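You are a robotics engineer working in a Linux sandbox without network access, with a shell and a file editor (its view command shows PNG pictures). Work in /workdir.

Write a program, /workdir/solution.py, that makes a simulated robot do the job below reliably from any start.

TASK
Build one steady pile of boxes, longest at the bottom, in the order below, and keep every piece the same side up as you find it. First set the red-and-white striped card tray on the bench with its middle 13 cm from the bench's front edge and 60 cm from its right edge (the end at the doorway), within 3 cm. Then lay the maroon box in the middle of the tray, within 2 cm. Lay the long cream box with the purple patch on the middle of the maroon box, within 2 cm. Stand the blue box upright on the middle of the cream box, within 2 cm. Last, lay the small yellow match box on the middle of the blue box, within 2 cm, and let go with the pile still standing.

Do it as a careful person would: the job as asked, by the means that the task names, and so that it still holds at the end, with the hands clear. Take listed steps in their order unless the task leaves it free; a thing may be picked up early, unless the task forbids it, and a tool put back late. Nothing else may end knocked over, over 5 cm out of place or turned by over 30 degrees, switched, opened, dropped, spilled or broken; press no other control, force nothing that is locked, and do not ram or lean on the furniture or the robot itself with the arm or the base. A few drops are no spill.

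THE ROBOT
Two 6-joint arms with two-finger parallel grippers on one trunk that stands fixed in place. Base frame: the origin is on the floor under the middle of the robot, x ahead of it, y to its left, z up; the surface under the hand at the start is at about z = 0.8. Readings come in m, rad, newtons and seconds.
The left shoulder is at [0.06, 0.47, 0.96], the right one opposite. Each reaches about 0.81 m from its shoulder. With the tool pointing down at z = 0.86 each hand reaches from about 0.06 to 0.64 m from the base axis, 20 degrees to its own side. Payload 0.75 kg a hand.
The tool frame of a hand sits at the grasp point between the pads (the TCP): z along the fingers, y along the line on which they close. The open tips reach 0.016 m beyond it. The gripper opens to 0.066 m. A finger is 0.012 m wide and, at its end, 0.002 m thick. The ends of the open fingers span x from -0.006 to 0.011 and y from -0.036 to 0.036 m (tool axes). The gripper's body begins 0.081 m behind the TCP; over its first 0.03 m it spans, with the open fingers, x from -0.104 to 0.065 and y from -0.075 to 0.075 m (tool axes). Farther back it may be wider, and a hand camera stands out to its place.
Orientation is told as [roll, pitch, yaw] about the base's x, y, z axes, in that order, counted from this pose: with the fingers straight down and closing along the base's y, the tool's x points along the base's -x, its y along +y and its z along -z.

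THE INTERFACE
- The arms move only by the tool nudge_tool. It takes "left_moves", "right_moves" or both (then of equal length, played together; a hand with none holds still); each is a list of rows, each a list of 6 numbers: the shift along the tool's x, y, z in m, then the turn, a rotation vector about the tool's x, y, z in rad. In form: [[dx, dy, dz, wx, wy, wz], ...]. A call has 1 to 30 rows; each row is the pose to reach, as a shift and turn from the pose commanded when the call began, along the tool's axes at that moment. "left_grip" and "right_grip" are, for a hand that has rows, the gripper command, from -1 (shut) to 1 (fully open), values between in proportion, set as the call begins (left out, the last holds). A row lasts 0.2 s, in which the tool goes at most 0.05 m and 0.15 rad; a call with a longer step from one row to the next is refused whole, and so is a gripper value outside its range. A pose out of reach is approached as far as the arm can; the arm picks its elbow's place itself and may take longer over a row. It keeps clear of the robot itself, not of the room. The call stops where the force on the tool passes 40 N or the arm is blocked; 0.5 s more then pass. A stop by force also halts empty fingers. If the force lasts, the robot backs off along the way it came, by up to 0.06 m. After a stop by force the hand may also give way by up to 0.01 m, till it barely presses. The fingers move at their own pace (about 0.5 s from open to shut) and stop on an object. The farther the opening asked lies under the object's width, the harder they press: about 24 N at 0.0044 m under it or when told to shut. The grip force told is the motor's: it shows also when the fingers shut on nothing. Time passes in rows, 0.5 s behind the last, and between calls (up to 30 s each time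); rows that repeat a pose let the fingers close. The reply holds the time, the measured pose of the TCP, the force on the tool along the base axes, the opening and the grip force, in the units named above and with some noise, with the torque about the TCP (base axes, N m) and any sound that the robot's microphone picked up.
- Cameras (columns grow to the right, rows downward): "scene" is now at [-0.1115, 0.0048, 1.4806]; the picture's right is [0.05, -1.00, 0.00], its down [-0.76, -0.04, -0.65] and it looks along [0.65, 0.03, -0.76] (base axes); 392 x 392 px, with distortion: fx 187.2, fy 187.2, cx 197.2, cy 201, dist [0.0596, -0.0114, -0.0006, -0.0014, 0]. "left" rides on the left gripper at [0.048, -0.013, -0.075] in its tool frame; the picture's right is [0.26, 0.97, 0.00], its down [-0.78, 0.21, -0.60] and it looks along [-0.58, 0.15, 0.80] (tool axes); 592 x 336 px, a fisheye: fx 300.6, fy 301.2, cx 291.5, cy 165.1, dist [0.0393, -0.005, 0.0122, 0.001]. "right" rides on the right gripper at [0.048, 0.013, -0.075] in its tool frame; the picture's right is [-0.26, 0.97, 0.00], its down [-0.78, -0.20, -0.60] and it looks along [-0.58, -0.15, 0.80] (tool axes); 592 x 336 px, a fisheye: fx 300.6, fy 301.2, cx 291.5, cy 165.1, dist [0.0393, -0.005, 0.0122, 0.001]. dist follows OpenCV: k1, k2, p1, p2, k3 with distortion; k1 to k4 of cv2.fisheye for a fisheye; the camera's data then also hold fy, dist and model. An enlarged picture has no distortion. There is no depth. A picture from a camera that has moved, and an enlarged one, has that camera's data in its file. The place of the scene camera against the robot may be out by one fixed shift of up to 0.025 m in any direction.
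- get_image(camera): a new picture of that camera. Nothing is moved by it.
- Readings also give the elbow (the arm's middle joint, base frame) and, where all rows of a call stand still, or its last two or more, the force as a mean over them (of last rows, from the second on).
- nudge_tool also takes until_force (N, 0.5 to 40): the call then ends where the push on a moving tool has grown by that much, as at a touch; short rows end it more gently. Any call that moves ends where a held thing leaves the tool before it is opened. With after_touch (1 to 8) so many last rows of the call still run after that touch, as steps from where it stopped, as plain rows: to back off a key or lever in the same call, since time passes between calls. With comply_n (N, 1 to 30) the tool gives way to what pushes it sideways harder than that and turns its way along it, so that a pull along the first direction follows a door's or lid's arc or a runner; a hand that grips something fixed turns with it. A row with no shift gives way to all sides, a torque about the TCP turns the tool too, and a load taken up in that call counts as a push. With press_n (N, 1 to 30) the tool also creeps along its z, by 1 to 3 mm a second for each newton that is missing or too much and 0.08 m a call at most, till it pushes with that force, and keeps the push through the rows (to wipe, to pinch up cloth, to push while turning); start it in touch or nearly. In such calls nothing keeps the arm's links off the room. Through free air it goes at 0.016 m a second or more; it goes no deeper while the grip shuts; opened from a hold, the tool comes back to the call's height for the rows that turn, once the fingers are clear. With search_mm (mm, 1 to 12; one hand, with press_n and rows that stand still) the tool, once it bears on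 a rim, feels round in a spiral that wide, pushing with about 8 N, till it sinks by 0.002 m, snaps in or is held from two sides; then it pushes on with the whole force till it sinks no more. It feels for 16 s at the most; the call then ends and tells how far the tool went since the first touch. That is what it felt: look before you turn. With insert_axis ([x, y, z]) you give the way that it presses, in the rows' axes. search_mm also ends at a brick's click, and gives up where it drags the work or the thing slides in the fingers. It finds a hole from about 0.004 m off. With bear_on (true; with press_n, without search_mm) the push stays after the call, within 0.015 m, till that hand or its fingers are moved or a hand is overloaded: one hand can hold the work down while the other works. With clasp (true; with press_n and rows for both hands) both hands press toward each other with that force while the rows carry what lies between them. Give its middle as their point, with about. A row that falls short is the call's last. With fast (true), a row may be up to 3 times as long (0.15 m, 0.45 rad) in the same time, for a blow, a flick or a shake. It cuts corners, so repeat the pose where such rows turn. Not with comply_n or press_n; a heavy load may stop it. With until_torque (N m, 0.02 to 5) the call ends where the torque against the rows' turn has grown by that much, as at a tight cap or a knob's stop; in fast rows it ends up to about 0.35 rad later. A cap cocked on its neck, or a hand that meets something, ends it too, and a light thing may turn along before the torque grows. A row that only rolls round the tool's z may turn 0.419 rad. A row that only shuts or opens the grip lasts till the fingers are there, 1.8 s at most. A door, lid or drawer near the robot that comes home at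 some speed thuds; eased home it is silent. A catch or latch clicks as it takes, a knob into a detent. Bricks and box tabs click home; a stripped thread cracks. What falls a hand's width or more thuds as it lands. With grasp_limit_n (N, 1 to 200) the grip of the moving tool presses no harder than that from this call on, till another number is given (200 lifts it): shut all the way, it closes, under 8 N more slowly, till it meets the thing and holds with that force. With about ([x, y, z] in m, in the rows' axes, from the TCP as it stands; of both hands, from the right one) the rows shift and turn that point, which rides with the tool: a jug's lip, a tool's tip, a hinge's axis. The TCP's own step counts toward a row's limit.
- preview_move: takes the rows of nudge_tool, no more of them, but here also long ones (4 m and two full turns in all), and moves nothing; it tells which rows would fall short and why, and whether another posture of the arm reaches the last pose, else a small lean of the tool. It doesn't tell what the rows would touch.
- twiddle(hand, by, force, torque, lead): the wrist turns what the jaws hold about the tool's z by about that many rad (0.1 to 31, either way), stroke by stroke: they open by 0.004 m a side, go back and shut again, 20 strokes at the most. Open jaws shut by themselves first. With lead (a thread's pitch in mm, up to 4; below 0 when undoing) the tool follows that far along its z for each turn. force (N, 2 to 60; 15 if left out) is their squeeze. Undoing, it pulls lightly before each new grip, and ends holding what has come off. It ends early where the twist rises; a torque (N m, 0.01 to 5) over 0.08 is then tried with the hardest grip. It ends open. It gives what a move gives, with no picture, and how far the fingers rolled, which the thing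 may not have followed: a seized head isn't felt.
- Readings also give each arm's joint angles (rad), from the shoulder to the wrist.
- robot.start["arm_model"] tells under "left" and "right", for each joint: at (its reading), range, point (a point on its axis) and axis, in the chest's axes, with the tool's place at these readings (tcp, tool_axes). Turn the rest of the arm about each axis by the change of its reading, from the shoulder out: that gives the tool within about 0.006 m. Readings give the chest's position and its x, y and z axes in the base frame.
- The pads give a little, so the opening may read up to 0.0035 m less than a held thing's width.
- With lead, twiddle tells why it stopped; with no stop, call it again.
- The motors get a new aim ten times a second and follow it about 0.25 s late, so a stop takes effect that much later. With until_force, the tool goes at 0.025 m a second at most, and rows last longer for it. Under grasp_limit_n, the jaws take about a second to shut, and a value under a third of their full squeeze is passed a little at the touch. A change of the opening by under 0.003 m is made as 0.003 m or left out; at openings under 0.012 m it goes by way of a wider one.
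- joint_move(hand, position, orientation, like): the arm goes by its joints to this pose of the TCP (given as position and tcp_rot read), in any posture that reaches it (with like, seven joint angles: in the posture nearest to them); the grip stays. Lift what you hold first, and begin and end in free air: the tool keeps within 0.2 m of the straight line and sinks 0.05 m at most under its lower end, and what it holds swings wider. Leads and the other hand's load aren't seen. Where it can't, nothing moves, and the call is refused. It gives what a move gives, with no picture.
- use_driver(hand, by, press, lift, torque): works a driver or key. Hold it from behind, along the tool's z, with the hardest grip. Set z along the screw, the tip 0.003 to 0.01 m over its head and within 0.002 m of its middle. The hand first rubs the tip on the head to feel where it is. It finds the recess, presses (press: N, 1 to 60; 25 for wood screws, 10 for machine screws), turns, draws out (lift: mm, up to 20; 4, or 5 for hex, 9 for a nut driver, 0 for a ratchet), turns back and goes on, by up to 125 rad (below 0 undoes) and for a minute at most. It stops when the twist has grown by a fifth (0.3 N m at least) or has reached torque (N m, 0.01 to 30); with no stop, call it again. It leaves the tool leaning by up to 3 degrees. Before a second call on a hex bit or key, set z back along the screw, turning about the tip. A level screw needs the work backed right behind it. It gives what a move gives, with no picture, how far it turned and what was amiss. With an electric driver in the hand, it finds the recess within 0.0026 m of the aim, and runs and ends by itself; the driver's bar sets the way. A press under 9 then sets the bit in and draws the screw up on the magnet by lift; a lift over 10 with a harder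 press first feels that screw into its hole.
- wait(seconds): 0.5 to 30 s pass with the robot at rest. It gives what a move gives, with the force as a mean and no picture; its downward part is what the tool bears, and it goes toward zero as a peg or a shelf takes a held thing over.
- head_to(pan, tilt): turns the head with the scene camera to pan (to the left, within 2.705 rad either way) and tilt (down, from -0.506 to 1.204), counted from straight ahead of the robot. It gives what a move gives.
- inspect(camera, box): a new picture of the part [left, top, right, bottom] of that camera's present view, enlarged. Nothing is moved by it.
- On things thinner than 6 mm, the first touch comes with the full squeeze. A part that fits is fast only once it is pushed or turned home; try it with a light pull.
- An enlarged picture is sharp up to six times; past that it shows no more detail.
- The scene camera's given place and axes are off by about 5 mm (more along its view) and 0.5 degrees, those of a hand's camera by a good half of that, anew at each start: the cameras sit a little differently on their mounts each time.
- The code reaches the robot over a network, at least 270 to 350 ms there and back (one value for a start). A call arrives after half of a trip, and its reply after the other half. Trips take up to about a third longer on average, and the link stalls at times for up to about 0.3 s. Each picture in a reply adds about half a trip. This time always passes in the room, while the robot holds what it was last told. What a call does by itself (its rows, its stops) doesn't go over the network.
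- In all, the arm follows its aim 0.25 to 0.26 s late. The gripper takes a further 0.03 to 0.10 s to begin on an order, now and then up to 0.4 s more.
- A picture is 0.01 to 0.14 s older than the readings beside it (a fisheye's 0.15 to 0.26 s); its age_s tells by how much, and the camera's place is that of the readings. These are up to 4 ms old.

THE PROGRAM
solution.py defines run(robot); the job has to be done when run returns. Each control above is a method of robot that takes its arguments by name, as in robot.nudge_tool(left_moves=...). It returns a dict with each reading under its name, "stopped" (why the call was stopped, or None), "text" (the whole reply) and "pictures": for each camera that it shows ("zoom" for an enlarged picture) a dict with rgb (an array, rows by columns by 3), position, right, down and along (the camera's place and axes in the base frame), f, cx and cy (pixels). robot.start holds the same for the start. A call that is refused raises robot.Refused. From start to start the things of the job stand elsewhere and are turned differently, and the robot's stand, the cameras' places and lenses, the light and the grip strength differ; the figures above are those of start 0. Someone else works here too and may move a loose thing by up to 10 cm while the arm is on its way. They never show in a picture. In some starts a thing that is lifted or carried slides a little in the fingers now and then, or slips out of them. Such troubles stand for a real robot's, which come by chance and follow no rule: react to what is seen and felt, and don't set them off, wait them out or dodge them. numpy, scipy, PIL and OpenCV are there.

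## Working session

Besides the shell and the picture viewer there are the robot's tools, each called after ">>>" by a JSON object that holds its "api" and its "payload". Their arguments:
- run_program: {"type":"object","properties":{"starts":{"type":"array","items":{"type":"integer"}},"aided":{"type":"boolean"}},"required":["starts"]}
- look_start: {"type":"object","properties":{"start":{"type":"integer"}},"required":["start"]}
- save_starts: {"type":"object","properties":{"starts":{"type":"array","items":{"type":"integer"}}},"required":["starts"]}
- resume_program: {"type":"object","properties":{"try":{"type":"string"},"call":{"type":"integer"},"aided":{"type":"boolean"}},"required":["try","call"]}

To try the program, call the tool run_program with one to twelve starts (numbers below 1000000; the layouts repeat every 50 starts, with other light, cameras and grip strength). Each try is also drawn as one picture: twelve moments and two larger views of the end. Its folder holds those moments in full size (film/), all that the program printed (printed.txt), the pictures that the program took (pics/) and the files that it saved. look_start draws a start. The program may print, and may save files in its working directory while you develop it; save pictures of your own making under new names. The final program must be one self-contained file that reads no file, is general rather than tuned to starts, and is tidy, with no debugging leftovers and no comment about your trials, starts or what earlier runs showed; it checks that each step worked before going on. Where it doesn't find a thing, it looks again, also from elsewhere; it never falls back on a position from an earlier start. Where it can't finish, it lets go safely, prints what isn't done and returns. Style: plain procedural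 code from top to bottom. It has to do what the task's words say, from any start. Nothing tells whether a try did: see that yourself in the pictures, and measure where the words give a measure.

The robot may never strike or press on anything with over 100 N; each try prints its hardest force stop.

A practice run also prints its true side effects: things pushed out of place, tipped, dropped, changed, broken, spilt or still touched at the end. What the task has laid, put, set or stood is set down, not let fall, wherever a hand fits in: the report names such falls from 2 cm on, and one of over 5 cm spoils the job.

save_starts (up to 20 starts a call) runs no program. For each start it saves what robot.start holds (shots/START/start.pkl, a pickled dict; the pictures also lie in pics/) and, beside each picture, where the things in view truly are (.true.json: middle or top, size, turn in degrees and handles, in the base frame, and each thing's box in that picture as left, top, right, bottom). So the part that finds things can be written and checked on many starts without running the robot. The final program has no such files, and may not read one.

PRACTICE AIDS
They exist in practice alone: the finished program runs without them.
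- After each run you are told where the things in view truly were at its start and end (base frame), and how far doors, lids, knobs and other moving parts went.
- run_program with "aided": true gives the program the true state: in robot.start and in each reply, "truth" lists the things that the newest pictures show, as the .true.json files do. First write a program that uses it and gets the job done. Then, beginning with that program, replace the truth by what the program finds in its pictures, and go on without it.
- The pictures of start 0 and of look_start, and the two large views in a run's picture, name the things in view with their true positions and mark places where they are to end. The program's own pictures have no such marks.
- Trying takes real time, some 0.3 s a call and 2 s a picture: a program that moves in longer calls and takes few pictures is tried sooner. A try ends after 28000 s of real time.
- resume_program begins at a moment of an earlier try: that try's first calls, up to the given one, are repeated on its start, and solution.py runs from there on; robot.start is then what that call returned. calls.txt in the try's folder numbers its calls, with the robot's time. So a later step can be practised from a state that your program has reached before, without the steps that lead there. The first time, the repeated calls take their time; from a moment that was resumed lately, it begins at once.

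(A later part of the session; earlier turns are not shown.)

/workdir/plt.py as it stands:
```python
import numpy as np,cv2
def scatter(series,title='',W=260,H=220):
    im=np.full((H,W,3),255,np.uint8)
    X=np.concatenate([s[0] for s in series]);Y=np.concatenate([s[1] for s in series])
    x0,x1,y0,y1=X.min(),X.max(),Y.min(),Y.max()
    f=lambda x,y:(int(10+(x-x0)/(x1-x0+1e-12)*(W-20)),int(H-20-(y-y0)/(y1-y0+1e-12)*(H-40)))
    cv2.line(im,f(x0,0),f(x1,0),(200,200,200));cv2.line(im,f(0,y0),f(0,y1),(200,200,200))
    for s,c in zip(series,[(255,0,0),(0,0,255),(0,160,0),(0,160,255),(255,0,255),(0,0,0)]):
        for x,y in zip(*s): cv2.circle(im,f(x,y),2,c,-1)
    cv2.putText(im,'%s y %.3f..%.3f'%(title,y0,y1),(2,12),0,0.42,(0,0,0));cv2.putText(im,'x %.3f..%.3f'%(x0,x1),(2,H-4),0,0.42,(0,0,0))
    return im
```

```bash
cd /workdir && cat src/e_plan.py src/f_handle.py
```

```text
# ---------------------------------------------------------------- deciding what to do

def tray_goal(job):
    return to_world(job["bench"], np.array([FROM_FRONT_EDGE, FROM_RIGHT_EDGE, 0.0]))


def surface_of(thing):
    """The height at which something lies on this piece."""
    return bottom_of(thing) + TRAY_FLOOR if thing["name"] == "tray" else top_of(thing)


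def landed(job, thing):
    """The piece upright on whatever lies under its middle."""
    floors = [surface_of(other) for other in others_than(job, thing["name"])
              if outside_footprint(other, thing["p"]) < 0 and surface_of(other) < thing["p"][2]]
    return upright(thing["name"], thing["p"], yaw_of(thing), max(floors, default=BENCH_Z))


def place_in_pile(job, name):
    """The piece as it should lie on the one before it. The pile runs along the bench's edge."""
    if name == "tray":
        return upright(name, tray_goal(job), yaw_of(job["bench"]) + np.pi / 2, BENCH_Z)
    below = job["things"][ORDER[ORDER.index(name) - 1]]
    return upright(name, below["p"], yaw_of(below), surface_of(below))


def is_in_place(job, name):
    thing, wanted = job["things"][name], place_in_pile(job, name)
    along, across, up = np.abs(to_local(wanted, thing["p"]))
    return (np.hypot(along, across) < TOLERANCE[name] and up < 0.006 and tilt_of(thing) < 0.1
            and (name != "blue" or across < 0.009))


def pile_targets(job, name):
    """Poses for a piece in the pile, each with a cost for lying askew."""
    wanted = place_in_pile(job, name)
    step = np.pi / 12 if name in ("blue", "yellow") else np.pi
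    return [(dict(wanted, R=turn(angle * UP) @ wanted["R"]), 1.5 * abs(wrap(angle, np.pi / 2)))
            for angle in np.arange(0, 2 * np.pi - 0.01, step)]


def in_the_way(job, name):
    """A later piece that lies on this one or takes the room it needs, the highest first."""
    thing, wanted = job["things"][name], place_in_pile(job, name)
    blockers = []
    for other in (job["things"][later] for later in ORDER[ORDER.index(name) + 1:]):
        on_top = footprint_gap(thing, other) < -0.002 and other["p"][2] > thing["p"][2]
        room = 0.06 if other["name"] in ("blue", "yellow") else 0.008
        on_the_route = name == "tray" and other["name"] == "blue" and min(
            np.linalg.norm(other["p"][:2] - p[:2]) for p in np.linspace(thing["p"], wanted["p"])) < 0.15
        if on_top or on_the_route or footprint_gap(wanted, other) < room:
            blockers.append(other)
    return max(blockers, key=top_of)["name"] if blockers else None


def parking_targets(job, name, views):
    """Poses on bare bench, clear of the other pieces and of the tray's way, each with a cost."""
    spots = to_world(job["bench"], block(np.arange(0.07, CLEAR_DEPTH - 0.06, 0.02), np.arange(0.08, 1.25, 0.02), (0,)))
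    radius = np.linalg.norm(SIZE[name][:2]) / 2
    room = np.linalg.norm(spots - tray_goal(job), axis=1) - 0.22
    for other in others_than(job, name):
        wanted = 0.15 if name == "blue" and other["name"] in ("maroon", "cream") else 0.04
        room = np.minimum(room, outside_footprint(other, spots) - radius - wanted)
    for p in np.linspace(job["things"]["tray"]["p"], tray_goal(job), 20):
        room = np.minimum(room, np.linalg.norm((spots - p)[:, :2], axis=1) - 0.115 - radius)
    depth = to_local(job["bench"], spots)[:, 0]
    costs = (4 * np.linalg.norm((spots - job["things"][name]["p"])[:, :2], axis=1)
             + 0.5 * ramp(room, 0.04, 0) + 3 * ramp(np.abs(depth - CLEAR_DEPTH / 2) + radius, 0.09, 0.14))
    chosen = []
    for k in np.argsort(costs):
        apart = all(np.linalg.norm(spots[k] - spots[j]) > 0.06 for j in chosen)
        if room[k] > 0 and apart and len(chosen) < 6 and is_bare(job, views, spots[k], radius + 0.01):
            chosen.append(k)
    step = np.pi / 6 if name in ("blue", "yellow") else np.pi / 2
    return [(upright(name, spots[k], yaw_of(job["bench"]) + angle, BENCH_Z), costs[k])
            for k in chosen for angle in np.arange(0, 2 * np.pi - 0.01, step)]


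def is_bare(job, views, spot, radius):
    points = spot + radius * block(np.linspace(-1, 1, 9), np.linspace(-1, 1, 9), (0,))
    looks = [pick(view["colour"]["bench"], project(view, points[in_sight(view, points, job["things"].values())]))
             for view in views]
    looks = np.concatenate(looks)
    return len(looks) > 30 and looks.mean() > 0.8


def grips_for(name):
    """Ways to hold a piece: the hand's pose in the piece's frame, width, opening and cost."""
    half = SIZE[name] / 2
    for quarter, lean in itertools.product(range(4), np.radians(np.arange(0, 46, 5))):
        heading = quarter * np.pi / 2
        ahead, axes = level_direction(heading), tool_axes(heading, lean)
        length, width = (SIZE[name][(quarter + k) % 2] for k in (0, 1))
        if name == "tray":
            holds = [(side * width / 2 * axes[:, 1], 0.002, 0.03, GRIP_DEPTH[name], 2.0 * (width > length))
                     for side in (-1, 1)]
        elif width < FULL_OPENING - 0.008:
            holds = [(np.zeros(3), width, min(FULL_OPENING, width + 0.022), GRIP_DEPTH[name], 10 * width)]
            if length > 0.1:
                holds += [(shift * ahead, width, width + 0.009, depth, 1.5 + 40 * abs(shift) + 0.03 / depth)
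                          for shift in (-0.02, 0, 0.02) for depth in (0.011, 0.018)]
        else:
            continue
        tips = to_world({"p": np.zeros(3), "R": axes}, finger_solids(0.0)[0][:4])[:, 2].min()
        for place, thickness, opening, depth, cost in holds:
            pad = axes @ [0.002, 0, 0.016 - 0.45 * depth]
            p = place - (pad @ ahead) * ahead + UP * (half[2] - depth - tips)
            yield {"pose": {"p": p, "R": axes}, "width": thickness, "opening": opening,
                   "stroke": depth / np.cos(lean) + 0.016, "cost": cost + (lean / 0.6) ** 2}


def backed_off(pose, distance):
    return offset(pose, -distance * pose["R"][:, 2])


def strain(job, hand, pose):
    """The cost of a pose to the arm, infinite where it is out of reach."""
    reach = np.linalg.norm(wrist_from_shoulder(job, hand, offset(pose, 0.02 * UP)))
    twist = abs(twist_of(job, hand, pose))
    if not 0.2 < reach < ARM_REACH or twist > 2.2 or pose["R"][2, 2] > -0.55:
        return np.inf
    return 6 * ramp(reach, ARM_REACH - 0.055, ARM_REACH) ** 2 + 2 * ramp(reach, 0.3, 0.2) + (twist / 1.5) ** 2


def crowding(job, hand, name, pose, grip):
    """The cost of coming close to the bench or to other pieces, and the closest of those."""
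    local = hand_points(hand, grip["opening"])
    points = np.vstack([to_world(backed_off(pose, back), local) for back in (0, grip["stroke"])])
    margin = np.tile(np.interp(local[:, 2], [-0.07, -0.03, 0.016], [0.02, 0.006, 0.003]), 2)
    gaps = {None: points[:, 2] - ground_under(job, points)}
    gaps.update({thing["name"]: distance_to(thing, points) for thing in others_than(job, name)})
    costs = {other: 8 * np.maximum(1 - gap / margin, 0).max() ** 2 for other, gap in gaps.items()}
    return sum(costs.values()), max(costs, key=costs.get)


def hiding(job, pose):
    """The cost of a hand's coming between the scene camera and what it holds."""
    sight = pose["p"] - job["whole scene"]["p"]
    return 3 * ramp(np.arccos(pose["R"][:, 2] @ sight / np.linalg.norm(sight)), 0.8, 0.3)


def plan_move(job, name, targets, hands=HANDS):
    """The hand, grip and target that are easiest together, or None if nothing is in reach."""
    thing = job["things"][name]
    options = []
    for hand, grip in itertools.product(hands, grips_for(name)):
        take = attached(thing, grip["pose"])
        first = grip["cost"] + strain(job, hand, take) + job["shunned"].get((name, hand), 0)
        if first < np.inf:
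            crowded, neighbour = crowding(job, hand, name, take, grip)
            for target, cost in targets:
                put = attached(target, grip["pose"])
                cost += first + crowded + strain(job, hand, put) + hiding(job, put)
                options.append(dict(grip, name=name, hand=hand, target=target, cost=cost,
                                    hindrance=neighbour if crowded > 8 else None))
    best = None
    for plan in sorted(options, key=lambda option: option["cost"]):
        if plan["cost"] >= (best["cost"] if best else np.inf):
            break
        plan["cost"] += crowding(job, plan["hand"], name, attached(plan["target"], plan["pose"]), plan)[0]
        if best is None or plan["cost"] < best["cost"]:
            best = plan
    return best


# ---------------------------------------------------------------- handling a piece

def close_view(job, thing):
    return scene_view(job, thing["p"], 65)


def still_there(job, name):
    """Check in a close-up that nobody has moved a piece, unless the arm hides it."""
    thing = job["things"][name]
    fit = fit_thing(job, [close_view(job, thing)], on_a_level(thing, 0.002, 0.02))
    if fit["fit"]["count"] < 25:
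        return True
    if fit["sure"] and not is_near(fit, thing, 0.002, 0.03):
        job["things"][name] = fit
    return fit["sure"]


def pick_up(job, plan):
    """Look, look again from close by, and take hold; False if the piece isn't in the fingers."""
    name, hand = plan["name"], plan["hand"]
    take = attached(job["things"][name], plan["pose"])
    look = attached(take, {"p": np.array([0.04, 0, -0.05 - plan["stroke"]]), "R": np.eye(3)})
    if not (travel(job, hand, raised_clear(job, hand, look, 0.03))
            and still_there(job, name) and sight_hand(job, hand, name)):
        return False
    if plan["opening"] < FULL_OPENING:
        set_opening(job, hand, plan["opening"])
    take = attached(job["things"][name], plan["pose"])
    if not (settle(job, hand, backed_off(take, plan["stroke"]), 0.003) and sight_hand(job, hand, name)
            and settle(job, hand, backed_off(take, plan["stroke"] - 0.008)) and settle(job, hand, take)):
        back_away(job, plan)
        return False
    set_opening(job, hand, 0.0)
    if abs(opening_of(job, hand) - plan["width"] + 0.0015) > 0.005:
        let_go(job, plan)
        return False
    job["load"][hand] = relative(true_pose(job, hand), job["things"][name])
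    job["grip width"] = opening_of(job, hand)
    return True


def back_away(job, plan):
    hand = plan["hand"]
    follow(job, hand, [backed_off(true_pose(job, hand), plan["stroke"] + 0.02)])


def let_go(job, plan):
    hand, name = plan["hand"], plan["name"]
    relax(job, hand)
    job["load"][hand] = None
    job["things"][name] = landed(job, job["things"][name])
    set_opening(job, hand, plan["opening"])
    back_away(job, plan)


def sight_load(job, hand, helper=None):
    """Measure how the load sits in the fingers, then where it is; None if it isn't seen there."""
    pose, name = true_pose(job, hand), job["load"][hand]["name"]
    slide = np.kron(np.eye(2), pose["R"]) * [0.006, 0.002, 0.006, 0.02, 0.1, 0.02]
    load = dict(job["things"][name], free=freedom(pose["p"], slide @ slide.T))
    own = current(hand_view(job, hand))
    search([own], others_than(job, name) + [load], load["free"])
    in_fingers = agreement([own], load, [])
    covariance = expected_error(job, hand, joint_angles(job, hand))[1] + np.diag([0.002] * 3 + [0.01] * 3) ** 2
    if in_fingers["share"] > 0.55:
        load = dict(current(load), free=freedom(pose["p"], covariance + load["free"]["spread"]))
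    else:
        load = dict(load, free=freedom(pose["p"], covariance + slide @ slide.T))
    things = others_than(job, name) + [load]
    views = [close_view(job, load)]
    search(views, things, load["free"])
    if helper:
        views.append(hand_view(job, helper))
        search(views[1:], things, views[1]["free"])
        search(views, things, load["free"])
        adjust(views, things)
    from_outside = agreement(views, load, things)
    if from_outside["count"] < 8 or from_outside["share"] < 0.55:
        if in_fingers["share"] <= 0.55:
            return None
        load["free"] = None
    job["load"][hand] = relative(pose, current(load))
    move_load(job, hand)
    return job["things"][name]


def holding_at(job, hand, target, height):
    """The hand's pose that holds its load this high over the target."""
    return attached(offset(target, height * UP), inverted(job["load"][hand]))


def watch_pile(job, hand, target):
    """Bring a free hand's camera to where it sees the pile from the side."""
    heading = -1.2 * SIDE[hand]
    p = target["p"] - 0.22 * level_direction(heading)
    p[2] = bottom_of(target) + 0.13
    return travel(job, hand, raised_clear(job, hand, {"p": p, "R": tool_axes(heading, 0.35)}, 0.03))


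def touch_down(job, hand, target):
    """Lower the load in small steps until the hand stops following."""
    follow(job, hand, [holding_at(job, hand, target, 0.001)])
    for _ in range(10):
        before = true_pose(job, hand)
        if not drive(job, hand, [offset(before, -0.0025 * UP)]):
            break
        if before["p"][2] - true_pose(job, hand)["p"][2] < 0.0012:
            break


def set_down(job, plan):
    """Carry the load to its target, correct it by sight and let go of it there."""
    hand, target = plan["hand"], plan["target"]
    helper = HANDS[1 - HANDS.index(hand)] if bottom_of(target) > BENCH_Z + 0.001 else None
    lifted = raised_clear(job, hand, true_pose(job, hand), CARRY_CLEARANCE)
    if not (follow(job, hand, [lifted]) and sight_load(job, hand)):
        return False
    if not travel(job, hand, raised_clear(job, hand, holding_at(job, hand, target, 0), CARRY_CLEARANCE)):
        return False
    if helper:
        watch_pile(job, helper, target)
    for _ in range(6):
        load = sight_load(job, hand, helper)
        if not load:
            return False
        if is_near(load, offset(target, 0.009 * UP), 0.003, 0.025):
            break
        settle(job, hand, holding_at(job, hand, target, 0.009))
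    touch_down(job, hand, target)
    sight_load(job, hand, helper)
    let_go(job, plan)
    return True


# ---------------------------------------------------------------- the job

def new_job(robot):
    start = robot.start
    job = {
        "robot": robot, "read": start,
        "arm": {hand: {key: np.array(value) for key, value in start["arm_model"][hand].items()} for hand in HANDS},
        "chest": {"p": np.array(start["chest position"]), "R": np.array(start["chest axes"]).T},
        "sag": {hand: np.zeros(7) for hand in HANDS},
        "mount": {hand: np.zeros(3) for hand in HANDS},
        "load": {hand: None for hand in HANDS},
        "sightings": [], "noises": [], "things": {}, "shunned": {}, "scene error": None,
        "bench": {"p": np.array([0.28, -FROM_RIGHT_EDGE, BENCH_Z]), "R": np.eye(3)},
    }
    job["aim"] = {hand: read_pose(job, hand) for hand in HANDS}
    return job


def turn_head(job, pan, tilt):
    job["read"] = job["robot"].head_to(pan=pan, tilt=tilt)
    job["whole scene"] = new_view(job["robot"].get_image(camera="scene")["pictures"]["scene"])


def find_pieces(job):
    """Look where each piece was last seen, and all over the bench if it isn't there."""
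    views = None
    for name in ("tray", "cream", "blue", "maroon", "yellow"):
        known = job["things"].pop(name, None)
        fit = known and fit_standing(job, [close_view(job, known)], known, 0.004, 0.05)
        if not (fit and fit["sure"]):
            views = views or wide_views(job)
            rough = find_in(job, views, [upright(name, (0, 0), 0, BENCH_Z)])
            fit = rough and fit_standing(job, [close_view(job, rough)], rough, 0.003, 0.05)
        if fit and fit["sure"]:
            job["things"][name] = fit
    return [name for name in ORDER if name not in job["things"]]


def survey(job):
    """Clear the view, calibrate the cameras, and find the pieces and the bench's edges."""
    robot = job["robot"]
    fingers = {hand: [finger_view(job, hand, robot.start["pictures"][hand])] for hand in HANDS}
    for hand in HANDS:
        withdraw(job, hand)
        fingers[hand].append(finger_view(job, hand, robot.get_image(camera=hand)["pictures"][hand]))
        calibrate_mount(job, hand, fingers[hand])
    turn_head(job, 0.0, 0.93)
    if find_pieces(job):
        return False
    views = calibrate_scene(job, wide_views(job) + [close_view(job, thing) for thing in job["things"].values()])
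    bench = find_bench(job, views[:3])
    job["bench"] = bench or job["bench"]
    return bench is not None


def next_plan(job, name):
    """The move that brings this piece into the pile, or one that makes room for it."""
    blocker = in_the_way(job, name)
    if not blocker:
        plan = plan_move(job, name, pile_targets(job, name))
        if plan is None or plan["hindrance"] not in ORDER[ORDER.index(name) + 1:]:
            return plan
        blocker = plan["hindrance"]
    return plan_move(job, blocker, parking_targets(job, blocker, wide_views(job)))


def build_pile(job):
    """Returns what kept the job from being done, or None."""
    if not survey(job):
        return "the pieces and the bench's edges were not all found"
    for _ in range(MOST_MOVES):
        missing = find_pieces(job)
        if missing:
            return "lost sight of: " + ", ".join(missing)
        name = next((name for name in ORDER if not is_in_place(job, name)), None)
        if name is None:
            return None
        plan = next_plan(job, name)
        if plan is None:
            return f"found no way to move the {name} piece"
        if pick_up(job, plan) and not set_down(job, plan):
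            let_go(job, plan)
        for hand in sorted(HANDS, key=lambda hand: hand != plan["hand"]):
            withdraw(job, hand)
    return "too many attempts"


def run(robot):
    job = new_job(robot)
    trouble = build_pile(job)
    print("Not done: " + trouble if trouble else "The pile is built.")
```

```bash
cd /workdir && cat dev.py mk.sh ed.py rep.py replay.py devlib.py
```

```text
# ======== development wrapper ========
import pickle, time, traceback
np.set_printoptions(precision=3, suppress=True, linewidth=170)
TN={'striped card tray':'tray','maroon fuse box':'maroon','gasket shellac box':'cream','blue spark plug box':'blue','yellow match box':'yellow'}
LOG=[];NOTES=[];TRUTH={};JOB=[None]
def note(*a): NOTES.append('%3d '%len(LOG)+' '.join(str(x) for x in a))
def mm(v): return str(np.round(np.array(v)*1000,1))
class Proxy:
    def __init__(s,r):
        s.r=r;s.start=r.start;s.Refused=r.Refused
    def __getattr__(s,n):
        def call(**k):
            try: rep=getattr(s.r,n)(**k)
            except s.r.Refused as e:
                LOG.append((n,k,str(e)));note('REFUSED',n,e);raise
            LOG.append((n,k,dict(rep,pictures={c:{a:b for a,b in p.items() if a!='rgb'} for c,p in rep.get('pictures',{}).items()})))
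            for t in rep.get('truth') or []:
                if t['name'] in TN and 'centre' in t: TRUTH[TN[t['name']]]=t
            if rep.get('stopped'): note('STOPPED',rep['stopped'])
            ex=[l for l in rep.get('text','').split('\n') if any(w in l.lower() for w in('sound','short','slip','left the','hear'))]
            if ex and n=='nudge_tool': note('TEXT',ex)
            return rep
        return call
def show(t):
    if not t: return str(t)
    s='%s %s yaw %.1f tilt %.1f'%(t['name'],mm(t['p']),np.degrees(yaw_of(t)),np.degrees(tilt_of(t)))
    T=TRUTH.get(t['name'])
    if T: s+=' | err %s yaw %.1f truetilt %s'%(mm(t['p']-np.array(T['centre'])),np.degrees(wrap(yaw_of(t)-np.radians(T['yaw']),np.pi)),T.get('tilt'))
    return s
def fitstr(f): return '%d/%d c%.2f'%(f['met'],f['count'],f['colour'])
def hook(name,after):
    f=globals()[name]
    def g(*a,**k):
        r=f(*a,**k)
        try: after(r,*a,**k)
        except Exception as e: note('hook error',name,repr(e))
        return r
    globals()[name]=g
LASTFIT=[None];FITS=[]
import sys
hook('agreement',lambda r,*a:LASTFIT.__setitem__(0,r) or FITS.append((sys._getframe(2).f_code.co_name,r,a,relative(current(a[0][0]),current(a[1])))) or FITS.__delitem__(slice(0,-40)))
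hook('new_job',lambda r,*a:JOB.__setitem__(0,r))
hook('find_pieces',lambda r,job,*a:[note('   seen',show(t),fitstr(t['fit']) if 'fit' in t else '') for t in job['things'].values()]+[r and note('MISSING',r)])
hook('survey',lambda r,job:note('survey',r,'goal',mm(tray_goal(job)),'yaw %.1f'%np.degrees(yaw_of(job['bench'])),'mount',mm(job['mount']['left']),mm(job['mount']['right'])))
def _plan(p,job,name,*a,**k):
    if not p: return note('PLAN none',name)
    take=attached(job['things'][name],p['pose']);put=attached(p['target'],p['pose'])
    note('PLAN',name,p['hand'],'cost %.1f'%p['cost'],'lean %.0f'%np.degrees(np.arccos(-take['R'][2,2])),'head %.0f>%.0f'%(np.degrees(heading_of(take)),np.degrees(heading_of(put))),'reach %.3f>%.3f'%tuple(np.linalg.norm(wrist_from_shoulder(job,p['hand'],x)) for x in(take,put)),'open %.3f'%p['opening'],'to',mm(p['target']['p']),p['hindrance'] or '')
hook('plan_move',_plan)
def _sight(v,job,hand,wanted=None):
    if not v: return note('  sight FAILED',hand,wanted)
    d=v['free']['x']-v['free']['mean'];t=list(job['things'].values())
    note('  sight',hand,'innov',mm(d[:3]),np.round(np.degrees(d[3:]),1),fitstr(agreement([v],job['things'][wanted],t)) if wanted else '')
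hook('sight_hand',_sight)
hook('still_there',lambda r,job,n:note('  still_there',n,r,fitstr(LASTFIT[0])))
hook('settle',lambda r,job,hand,pose,*a:note('  settle',r,mm(true_pose(job,hand)['p']-pose['p']),'%.1f'%np.degrees(np.linalg.norm(turn_between(pose['R'],true_pose(job,hand)['R'])))))
hook('pick_up',lambda r,job,p:note(' pick_up',r,'width',opening_of(job,p['hand'])))
hook('sight_load',lambda r,job,hand,*a,**k:note('  load',show(r),*[fitstr(f[1]) for f in FITS if f[0]=='sight_load'][-2:],'w',opening_of(job,hand)))
INHAND=[None]
def _inhand(r,job,hand,*a,**k):
    f=[f for f in FITS if f[0]=='sight_load'][-2];now=f[3]
    if INHAND[0] is not None and f[1]['share']>.55:
        d=now['p']-INHAND[0]['p'];w=turn_between(INHAND[0]['R'],now['R']);Rc=INHAND[0]['Rc']
        if np.linalg.norm(d)>.003 or np.linalg.norm(w)>.04: note('  SLID',now['name'],mm(Rc@d),np.round(np.degrees(Rc@w),1))
    if f[1]['share']>.55: INHAND[0]=dict(now,Rc=true_pose(job,hand)['R'].T@f[2][0][0]['R'])
hook('sight_load',_inhand)
hook('pick_up',lambda *a:INHAND.__setitem__(0,None))
hook('touch_down',lambda r,job,hand,t:note('  touch',mm(job['things'][t['name']]['p']-t['p']),job['read'][hand+'_wrist_force']))
hook('set_down',lambda r,job,p:note(' set_down',r))
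MOST_MOVES=11
_run=run
def run(robot):
    t0=time.process_time()
    try: _run(Proxy(robot))
    except Exception:
        note(traceback.format_exc());print(traceback.format_exc()[-600:])
    note('cpu %.0f clock %s'%(time.process_time()-t0,JOB[0]['read']['clock']))
    if type(robot).__name__!='Replay':
        pickle.dump((robot.start,LOG),open('log.pkl','wb'));open('notes.txt','w').write('\n'.join(NOTES)+'\n')
#!/bin/bash
cd /workdir; cat src/[a-z]_*.py > clean.py; if [ "$1" = clean ]; then cp clean.py solution.py; else cat clean.py dev.py > solution.py; fi; python3 -m py_compile solution.py && wc -l clean.py
import re
def sub(f,a,b):
    f='/workdir/src/'+{'a':'a_geometry','b':'b_vision','c':'c_survey','d':'d_motion','e':'e_plan','f':'f_handle'}[f]+'.py' if len(f)==1 else f
    s=open(f).read(); assert s.count(a)==1,(f,a,s.count(a)); open(f,'w').write(s.replace(a,b))
def func(name,text):
    """replace a top-level function wherever it is"""
    import glob
    for f in glob.glob('/workdir/src/?_*.py'):
        s=open(f).read();m=re.search(r'^def %s\(.*?(?=^def |^# ---|\Z)'%name,s,re.S|re.M)
        if m:
            open(f,'w').write(s[:m.start()]+(text.strip('\n')+'\n\n\n' if text.strip() else '')+s[m.end():]);return
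    raise KeyError(name)
import sys,glob,re
for d in sorted(glob.glob(f'/workdir/runs/{sys.argv[1]}*'),key=lambda d:int(d.split('start')[1])):
    try: L=open(d+'/notes.txt').read().split('\n')
    except: print(d,'no notes');continue
    seq=' '.join(l.split()[2][0]+l.split()[3][0].upper() for l in L if ' PLAN ' in l)
    sv=[l for l in L if ' survey ' in l]
    print('==',d.split('/')[-1],seq,'|',sv and sv[0].split('goal')[1].split('mount')[0],L[-2].strip())
    for l in L:
        bad=re.search('False|FAILED|None|none|STOPPED|TEXT|REFUSED|MISSING|rror|SLID|!!',l)
        m=re.search(r'innov \[(.*?)\] \[(.*?)\] (\d+)/(\d+)',l)
        if m and int(m[3])<0.75*int(m[4]): bad=True
        if bad: print('   ',re.sub(' +',' ',l)[:170])
"""python3 replay.py RUN from to [kinds]: rerun the run's own solution.py (or NEW=1: the current one) on its logged replies; draw the fits between two calls"""
import sys,os,glob,pickle,cv2,numpy as np
def load(run):
    start,log=pickle.load(open(f'{run}/log.pkl','rb'))
    files=[f for f in sorted(glob.glob(f'{run}/pics/*.png'),key=lambda f:int(os.path.basename(f).split('_')[0])) if not os.path.basename(f).startswith('000_')]
    k=0
    for n,a,rep in log:
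        if isinstance(rep,dict):
            for c,p in rep['pictures'].items():
                p['file']=files[k] if k<len(files) else None;k+=1
    return start,log
class Done(BaseException): pass
class Replay:
    class Refused(Exception): pass
    def __init__(s,run,stop=1e9): s.start,s.log=load(run);s.k=0;s.stop=stop
    def __getattr__(s,n):
        def call(**a):
            if s.k>=min(len(s.log),s.stop): raise Done
            m,b,rep=s.log[s.k];s.k+=1
            if m!=n or a.get('camera')!=b.get('camera'): print('diverged at',s.k,n,m);raise Done
            if isinstance(rep,str): raise s.Refused(rep)
            return dict(rep,pictures={c:dict(p,rgb=cv2.imread(p['file'])[...,::-1].copy()) for c,p in rep['pictures'].items()})
        return call
def program(run):
    G={};exec(compile(open('/workdir/solution.py' if os.environ.get('NEW') else f'{run}/solution.py').read(),'sol','exec'),G);return G
def overlay(G,view,things,only=None):
    view=G['current'](view);things=[G['current'](t) for t in things]
    im=view['rgb'].copy();m=np.isfinite(view['robot depth']);im[m]=(im[m]*0.85+np.array([25,0,25])).astype(np.uint8)
    for t in things:
        for u in G['visible_edges'](view,t,things)[1]: cv2.circle(im,tuple(np.int32(u*16)),20,(0,255,0) if t['name']==only else (0,200,255),-1,cv2.LINE_AA,4)
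    return im
def sheet(ims,path,W=1500,h=280):
    ims=[cv2.resize(i,(int(i.shape[1]*h/i.shape[0]),h),interpolation=cv2.INTER_AREA) for i in ims];rows=[[]]
    for i in ims:
        if sum(j.shape[1] for j in rows[-1])+i.shape[1]>W: rows.append([])
        rows[-1].append(i)
    rows=[np.hstack(r) for r in rows];W=max(r.shape[1] for r in rows)
    cv2.imwrite(path,np.vstack([np.pad(r,((0,0),(0,W-r.shape[1]),(0,0))) for r in rows])[...,::-1])
if __name__=='__main__':
    run=glob.glob(f'/workdir/runs/{sys.argv[1]}*')[0];spans=[tuple(map(int,s.split('-'))) for s in sys.argv[2].split(',')]
    kinds=sys.argv[3].split(',') if len(sys.argv)>3 else ['sight_load','sight_hand','still_there','fit_thing']
    G=program(run);r=Replay(run,max(s[-1] for s in spans));ims={}
    ag=G['agreement']
    def spy(views,thing,things):
        res=ag(views,thing,things);who=sys._getframe(1).f_code.co_name
        if who=='<dictcomp>': who='sight_hand'
        G['FITS'][-1]=(who,)+G['FITS'][-1][1:]
        if who in kinds and any(s[0]<=r.k<=s[-1] for s in spans):
            for v in views:
                im=overlay(G,v,list(things) or [thing],thing['name']);cv2.putText(im,'%d %s'%(r.k,who),(4,16),0,.55,(255,255,0),2);ims[r.k,id(v['rgb'])]=im
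        return res
    G['agreement']=spy
    try: G['run'](r)
    except Done: pass
    if os.environ.get('NOTES'): print('\n'.join(n for n in G['NOTES'] if any(s[0]<=int(n.split()[0])<=s[-1] for s in spans)))
    print(len(ims),'pictures');sheet(list(ims.values()),'/workdir/v/a.png',h=int(os.environ.get('H',280)))
import pickle,json,sys,time
import glob
exec(''.join(open(f).read() for f in sorted(glob.glob('/workdir/src/?_*.py'))))
np.set_printoptions(precision=3,suppress=True,linewidth=170)
TN={'striped card tray':'tray','maroon fuse box':'maroon','gasket shellac box':'cream','blue spark plug box':'blue','yellow match box':'yellow'}
def truth_things(truth):
    return {TN[t['name']]:upright(TN[t['name']],t['centre'],np.radians(t['yaw']),t['foot_top_z'][0]) for t in truth if t['name'] in TN and 'centre' in t}
def mkjob(read,model):
    return dict(read=read,arm={h:{k:np.array(v) for k,v in model[h].items()} for h in HANDS},chest={'p':np.array([0,0,.96]),'R':np.eye(3)},sightings=[],noises=[],things={},mount={h:np.zeros(3) for h in HANDS},bench={'p':np.array([0.28,-0.6,0.8]),'R':np.eye(3)},**{'scene error':None})
def overlay(view,things,sc=1):
    view=current(view);things=[current(t) for t in things]
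    im=view['rgb'].copy();m=np.isfinite(view['robot depth']);im[m]=(im[m]*0.8+np.array([40,0,40])).astype(np.uint8)
    im=cv2.resize(im,None,fx=sc,fy=sc,interpolation=cv2.INTER_CUBIC)
    for t in things:
        for u in visible_edges(view,t,things)[1]: cv2.circle(im,tuple(np.int32(((u+.5)*sc-.5)*16)),14,(0,255,0),-1,cv2.LINE_AA,4)
    return im
def sheet(ims,path,cols=4,h=300):
    rows=[]
    ims=[cv2.resize(i,(int(i.shape[1]*h/i.shape[0]),h),interpolation=cv2.INTER_AREA) for i in ims]
    for k in range(0,len(ims),cols): rows.append(np.hstack(ims[k:k+cols]))
    W=max(r.shape[1] for r in rows)
    cv2.imwrite(path,np.vstack([np.pad(r,((0,0),(0,W-r.shape[1]),(0,0))) for r in rows])[...,::-1])
```

```bash
cd /workdir && sed -n 105,116p src/b_vision.py | head -0; sed -n '/^def mask_robot/,/^def ramp/p' src/b_vision.py | head -14; ls runs; python3 rep.py 012; cat runs/012_start11/notes.txt
```

```text
def mask_robot(job, view, own_hand=None):
    """Note how near the robot's own parts are in every pixel that they cover."""
    for hand in HANDS:
        pose = true_pose(job, hand)
        solids = finger_solids(opening_of(job, hand))
        grow = 0.001
        if hand != own_hand:
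            solids += body_solids(hand)
            grow = 0.003
        solids = [to_world(pose, solid + grow * np.sign(solid - solid.mean(0))) for solid in solids]
        if hand != own_hand:
            joints = forward(job, hand, joint_angles(job, hand))["joints"]
            for start, end in ((joints[1], joints[3]), (joints[3], joints[5])):
                solids += [centre + 0.035 * SIGNS for centre in np.linspace(start, end, 6)]
003_start0
004_start0
004_start2
004_start4
004_start5
004_start6
004_start9
005_start9
006_start5
006_start9
007_start1
008_start1
009_start1
010_start1
011_start0
011_start2
011_start3
011_start4
011_start5
011_start6
012_start10
012_start11
012_start12
012_start13
012_start14
012_start15
012_start16
012_start7
012_start8
012_start9
== 012_start7 bL yL yL tL mR cR bL yL yL |  [463.9 -10.2 800. ] yaw -0.5  377 cpu 33 clock 582.2
     76 settle False [ 1.1 -1.9 3.9] 0.5
     77 pick_up False width 0.0577
    139 SLID tray [-2.9 -2.5 0.2] [ 0. -0. -0.4]
    257 SLID blue [3. 0.1 4.2] [-0. -0.2 0.2]
    269 SLID blue [-3.2 -0. -4. ] [ 0.2 0.5 -0.1]
    286 sight FAILED left yellow
    287 pick_up False width 0.0577
    316 TEXT ['left hand out of reach, approached as far as the arm can: row 21 (row 21: joint 4, 6 at its end (1 is at the shoulder); short by 0.006 m and 0.035 rad)']
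    325 settle False [ 1.4 1. -8.8] 0.9
    332 settle False [ 2.1 1.5 -8.3] 0.9
    339 settle False [ 2.1 3.1 -8.8] 1.2
    346 settle False [-0. 1. -8.6] 1.0
    353 settle False [ 2.2 0.8 -8.4] 1.4
    360 settle False [ 2.4 1.3 -8.3] 0.8
    369 TEXT ['left hand out of reach, approached as far as the arm can: row 11 (row 11: joint 4, 6 at its end (1 is at the shoulder); short by 0.008 m and 0.035 rad)']
    370 TEXT ['left hand out of reach, approached as far as the arm can: row 5 (row 5: joint 6 at its end (1 is at the shoulder); short by 0.007 m and 0.035 rad)']
== 012_start8 bL tL mR cR bL yL |  [412.   8. 800.] yaw 0.0  253 cpu 25 clock 405.2
== 012_start9 bL yR tL mR cR bL yR |  [356.1   8.1 800. ] yaw 0.5  297 cpu 27 clock 479.2
     82 SLID yellow [1.4 0.2 4. ] [-0.1 -0.7 0.1]
    118 SLID tray [ 0.4 -2.3 2.6] [ 0.1 0.4 -0. ]
    234 SLID blue [ 2.2 0.2 10.8] [ 0.1 -0.3 -0.1]
== 012_start10 bL yR tL mR cR bL yR |  [405.9 -40.1 800. ] yaw -0.2  292 cpu 27 clock 466.4
    112 SLID tray [-2.2 -2.5 -0.3] [0.2 0.2 0. ]
    115 SLID tray [ 3.3 0.5 -1. ] [-0.1 -0. -0.1]
    148 SLID maroon [ 2.6 -0. 6.2] [ 0.2 -1.4 -0.8]
    152 SLID maroon [ 0.9 -0.7 -2.9] [ 0.1 1.7 -0.5]
    157 SLID maroon [-1. 0.7 2.9] [ 0.2 -1.1 0.4]
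== 012_start11  |  [410.   0. 800.] yaw 0.0  22 cpu 4 clock 10.7
     22 survey False goal [410. 0. 800.] yaw 0.0 mount [ 1.4 0.1 -1.4] [-1.7 2.7 -2.9]
== 012_start12 bL yR yR tL mR cR bL bL yR |  [422.7 -46.  800. ] yaw 0.0  345 cpu 33 clock 518.5
     71 sight FAILED right yellow
     72 pick_up False width 0.0581
    139 SLID tray [ 1.3 1.8 -0.1] [-0.2 -3.4 -0.6]
    213 SLID cream [ 8.6 -0.1 -2.3] [-0.2 0.7 0.1]
    217 SLID cream [-11. -1. 4.4] [0. 3.3 1.5]
    221 SLID cream [-2.8 -0.5 1.8] [0.4 0.3 0.4]
    225 SLID cream [ 7.8 0.9 -3.5] [-0.4 -2. -0.9]
    230 SLID cream [ 3.6 0.3 -2.3] [-0.1 -0.2 -0.7]
    257 settle False [1.3 0.2 4.3] 0.8
    258 pick_up False width 0.0657
== 012_start13 bL yR tL mR cR |  [357.2 -48.  800. ] yaw 0.0  216 cpu 19 clock 322.6
     98 SLID yellow [ 0.2 -0. 0.4] [-0.4 -4.5 -0. ]
    170 SLID maroon [ 1.8 2.8 -5.7] [-0.1 3.3 -0.5]
    179 SLID maroon [ 0.7 2.1 -2.6] [0.5 4.3 0.6]
    204 settle False [ 1.9 -1.8 3.3] 0.6
    205 pick_up False width 0.0541
    216 MISSING ['yellow']
== 012_start14 bL yL tL mR cR bL yL yL |  [457.8 -10.  800. ] yaw 0.0  293 cpu 26 clock 459.2
    228 SLID blue [ 7.8 -0.1 10.3] [0.5 2.4 0. ]
    234 SLID blue [ -8.2 0.3 -10.1] [-0.6 -2.2 -0. ]
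    258 TEXT ["left hand out of reach, approached as far as the arm can: row 16 (row 16: the arm can't take that pose from this posture; short by 0.004 m and 0.017 rad)"]
    265 settle False [-6.2 -4. -3.1] 2.6
    266 pick_up False width 0.0575
    282 settle False [-9.7 -5.2 -6. ] 3.7
    283 TEXT ["left hand out of reach, approached as far as the arm can: row 1 (row 1: the arm can't take that pose from this posture; short by 0.004 m and 0.0 rad)"]
    283 pick_up False width 0.0575
    284 TEXT ["left hand out of reach, approached as far as the arm can: row 3 (row 3: the arm can't take that pose from this posture; short by 0.022 m and 0.052 rad)"]
    293 MISSING ['yellow']
== 012_start15 bL yL tL mR cR bL yL |  [411.8   3.7 800. ] yaw -0.7  290 cpu 26 clock 468.7
     46 SLID blue [ 2.1 -0.3 4.8] [ 0.2 -2.8 0.6]
     82 SLID yellow [ 0.2 -0. 4.8] [0.3 1. 0. ]
    190 SLID cream [-6.1 0.2 3.9] [-0.1 1.4 -0.5]
    195 SLID cream [-8.1 -0.8 5.2] [0.4 1.6 0.8]
== 012_start16 bL yL tL mR mR mR mR mR mR mR mR |  [408.9  16.  800. ] yaw 0.0  221 cpu 22 clock 354.1
     83 SLID yellow [-0.2 -0.2 -0.1] [-0.4 5.5 -0.2]
    121 SLID tray [2.2 0.5 4.8] [ 0.1 -0.9 -0.4]
    142 still_there maroon False 27/55 c0.48
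    142 pick_up False width 0.0659
    153 sight FAILED right maroon
    153 pick_up False width 0.0659
    164 sight FAILED right maroon
    164 pick_up False width 0.0659
    175 sight FAILED right maroon
    175 pick_up False width 0.0659
    186 sight FAILED right maroon
    186 pick_up False width 0.0659
    197 sight FAILED right maroon
    197 pick_up False width 0.0659
    208 sight FAILED right maroon
    208 pick_up False width 0.0659
    219 sight FAILED right maroon
    219 pick_up False width 0.0659
 14    seen tray [421.1 264.6 810.2] yaw -179.8 tilt 0.0 | err [7.1 5.6 0.2] yaw 0.2 truetilt 0 93/115 c0.90
 14    seen cream [ 358.2 -340.3  818. ] yaw 90.3 tilt 0.0 | err [  9.2 -14.3   0. ] yaw 0.3 truetilt 0 79/84 c0.66
 14    seen blue [485.5 -53.9 843.7] yaw 56.5 tilt 0.0 | err [11.5 -8.9 -0.3] yaw -0.5 truetilt 0 60/68 c1.00
 14    seen maroon [ 435.2 -258.7  820. ] yaw 90.2 tilt 0.0 | err [ 10.2 -11.7   0. ] yaw 0.2 truetilt 0 83/93 c1.00
 14    seen yellow [364.9 -11.  807.5] yaw 149.5 tilt 0.0 | err [ 7.9 -8.   0.5] yaw 0.5 truetilt 0 44/44 c0.67
 22 survey False goal [410.   0. 800.] yaw 0.0 mount [ 1.4  0.1 -1.4] [-1.7  2.7 -2.9]
 22 cpu 4 clock 10.7
```

```bash
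cd /workdir && python3 replay.py 012_start11 0-22 fit_thing
```

```text
Not done: the pieces and the bench's edges were not all found
16 pictures
```

```bash
cd /workdir && cat t17.py; ls runs/012_start11/pics; python3 - <<'E'
import cv2,glob,numpy as np
fs=sorted(glob.glob('/workdir/runs/012_start11/pics/*zoom*.png'))
print(fs)
ims=[cv2.imread(f) for f in fs[:3]]
cv2.imwrite('/workdir/v/a.png',np.hstack([cv2.resize(i,(500,500)) for i in ims]))
E
```

```text
from replay import *
from plt import scatter
ims=[];pl=[]
for run in sys.argv[1:]:
    G=program('runs/'+run);r=Replay('runs/'+run,24);fb=G['find_bench'];globals().update({k:v for k,v in G.items() if k not in('run','Done','program')})
    def spy(job,views):
        cell=.002;behind=np.median([t['p'][0] for t in job['things'].values()])-0.03
        xs,ys=np.arange(behind-.25,behind,cell),np.arange(-.5,.5,cell)
        steps,seen=step_profiles(job,views,xs,ys,0)
        slope=max(np.arange(-0.2,0.2,0.004),key=lambda s:np.sum(line_strengths(steps,seen,s,9)**2))
        pl.append(scatter([(xs,np.minimum(line_strengths(steps,seen,slope,9),0.3))],'%s %.3f'%(run,slope),500,250))
        xs,ys=fb(job,views)['p'][0]+np.arange(0.02,0.2,cell),np.arange(-.95,-.35,cell);steps,seen=step_profiles(job,views,xs,ys,1)
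        pl.append(scatter([(ys,line_strengths(steps.transpose(1,0,2).copy(),seen.T.copy(),-slope,5))],'right',250,250));raise Done
    G['find_bench']=spy
    try:G['run'](r)
    except Done:pass
sheet(pl,'v/a.png',1300,200)
000_left.json
000_left.png
000_right.json
000_right.png
000_scene.json
000_scene.png
003_left.json
003_left.png
005_right.json
005_right.png
008_scene.json
008_scene.png
009_zoom.json
009_zoom.png
010_zoom.json
010_zoom.png
011_zoom.json
011_zoom.png
012_zoom.json
012_zoom.png
013_zoom.json
013_zoom.png
014_zoom.json
014_zoom.png
015_zoom.json
015_zoom.png
017_zoom.json
017_zoom.png
018_zoom.json
018_zoom.png
019_zoom.json
019_zoom.png
020_zoom.json
020_zoom.png
021_zoom.json
021_zoom.png
022_zoom.json
022_zoom.png
023_zoom.json
023_zoom.png
024_zoom.json
024_zoom.png
025_zoom.json
025_zoom.png
['/workdir/runs/012_start11/pics/009_zoom.png', '/workdir/runs/012_start11/pics/010_zoom.png', '/workdir/runs/012_start11/pics/011_zoom.png', '/workdir/runs/012_start11/pics/012_zoom.png', '/workdir/runs/012_start11/pics/013_zoom.png', '/workdir/runs/012_start11/pics/014_zoom.png', '/workdir/runs/012_start11/pics/015_zoom.png', '/workdir/runs/012_start11/pics/017_zoom.png', '/workdir/runs/012_start11/pics/018_zoom.png', '/workdir/runs/012_start11/pics/019_zoom.png', '/workdir/runs/012_start11/pics/020_zoom.png', '/workdir/runs/012_start11/pics/021_zoom.png', '/workdir/runs/012_start11/pics/022_zoom.png', '/workdir/runs/012_start11/pics/023_zoom.png', '/workdir/runs/012_start11/pics/024_zoom.png', '/workdir/runs/012_start11/pics/025_zoom.png']
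```

View /workdir/v/a.png

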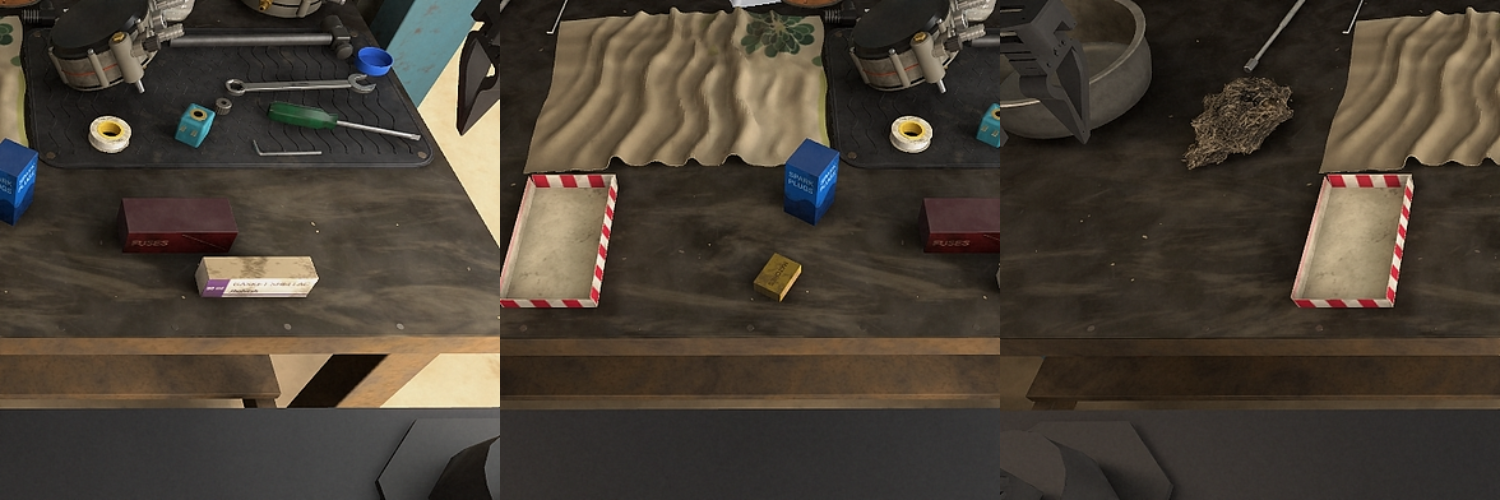

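```bash
cd /workdir && NOTES=1 H=330 python3 replay.py 012_start16 140-153
```

```text
142   still_there maroon False 27/55 c0.48
142  pick_up False width 0.0659
149    seen tray [408.2  16.1 810.2] yaw -89.9 tilt 0.0 | err [-0.8 11.1  0.2] yaw 0.1 truetilt 0 81/82 c1.00
149    seen cream [ 430.8 -222.1  818. ] yaw 90.2 tilt 0.0 | err [-1.2 11.9  0. ] yaw 0.2 truetilt 0 62/64 c0.96
149    seen blue [448.2 416.1 843.7] yaw -120.4 tilt 0.0 | err [ 0.2 12.1 -0.3] yaw -0.4 truetilt 0 53/55 c1.00
149    seen maroon [ 504.7 -206.4  820. ] yaw 91.0 tilt 0.0 | err [-3.3 74.6  0. ] yaw 1.0 truetilt 0 36/55 c0.50
149    seen yellow [348.1 514.5 807.5] yaw 90.3 tilt 0.0 | err [ 0.1 12.5  0.5] yaw 0.3 truetilt 0 36/36 c0.52
149 PLAN maroon right cost 2.0 lean 25 head 91>90 reach 0.484>0.535 open 0.066 to [408.2  16.1 823.5] 
152   still_there maroon True 37/55 c0.50
153   sight FAILED right maroon
153  pick_up False width 0.0659
8 pictures
```

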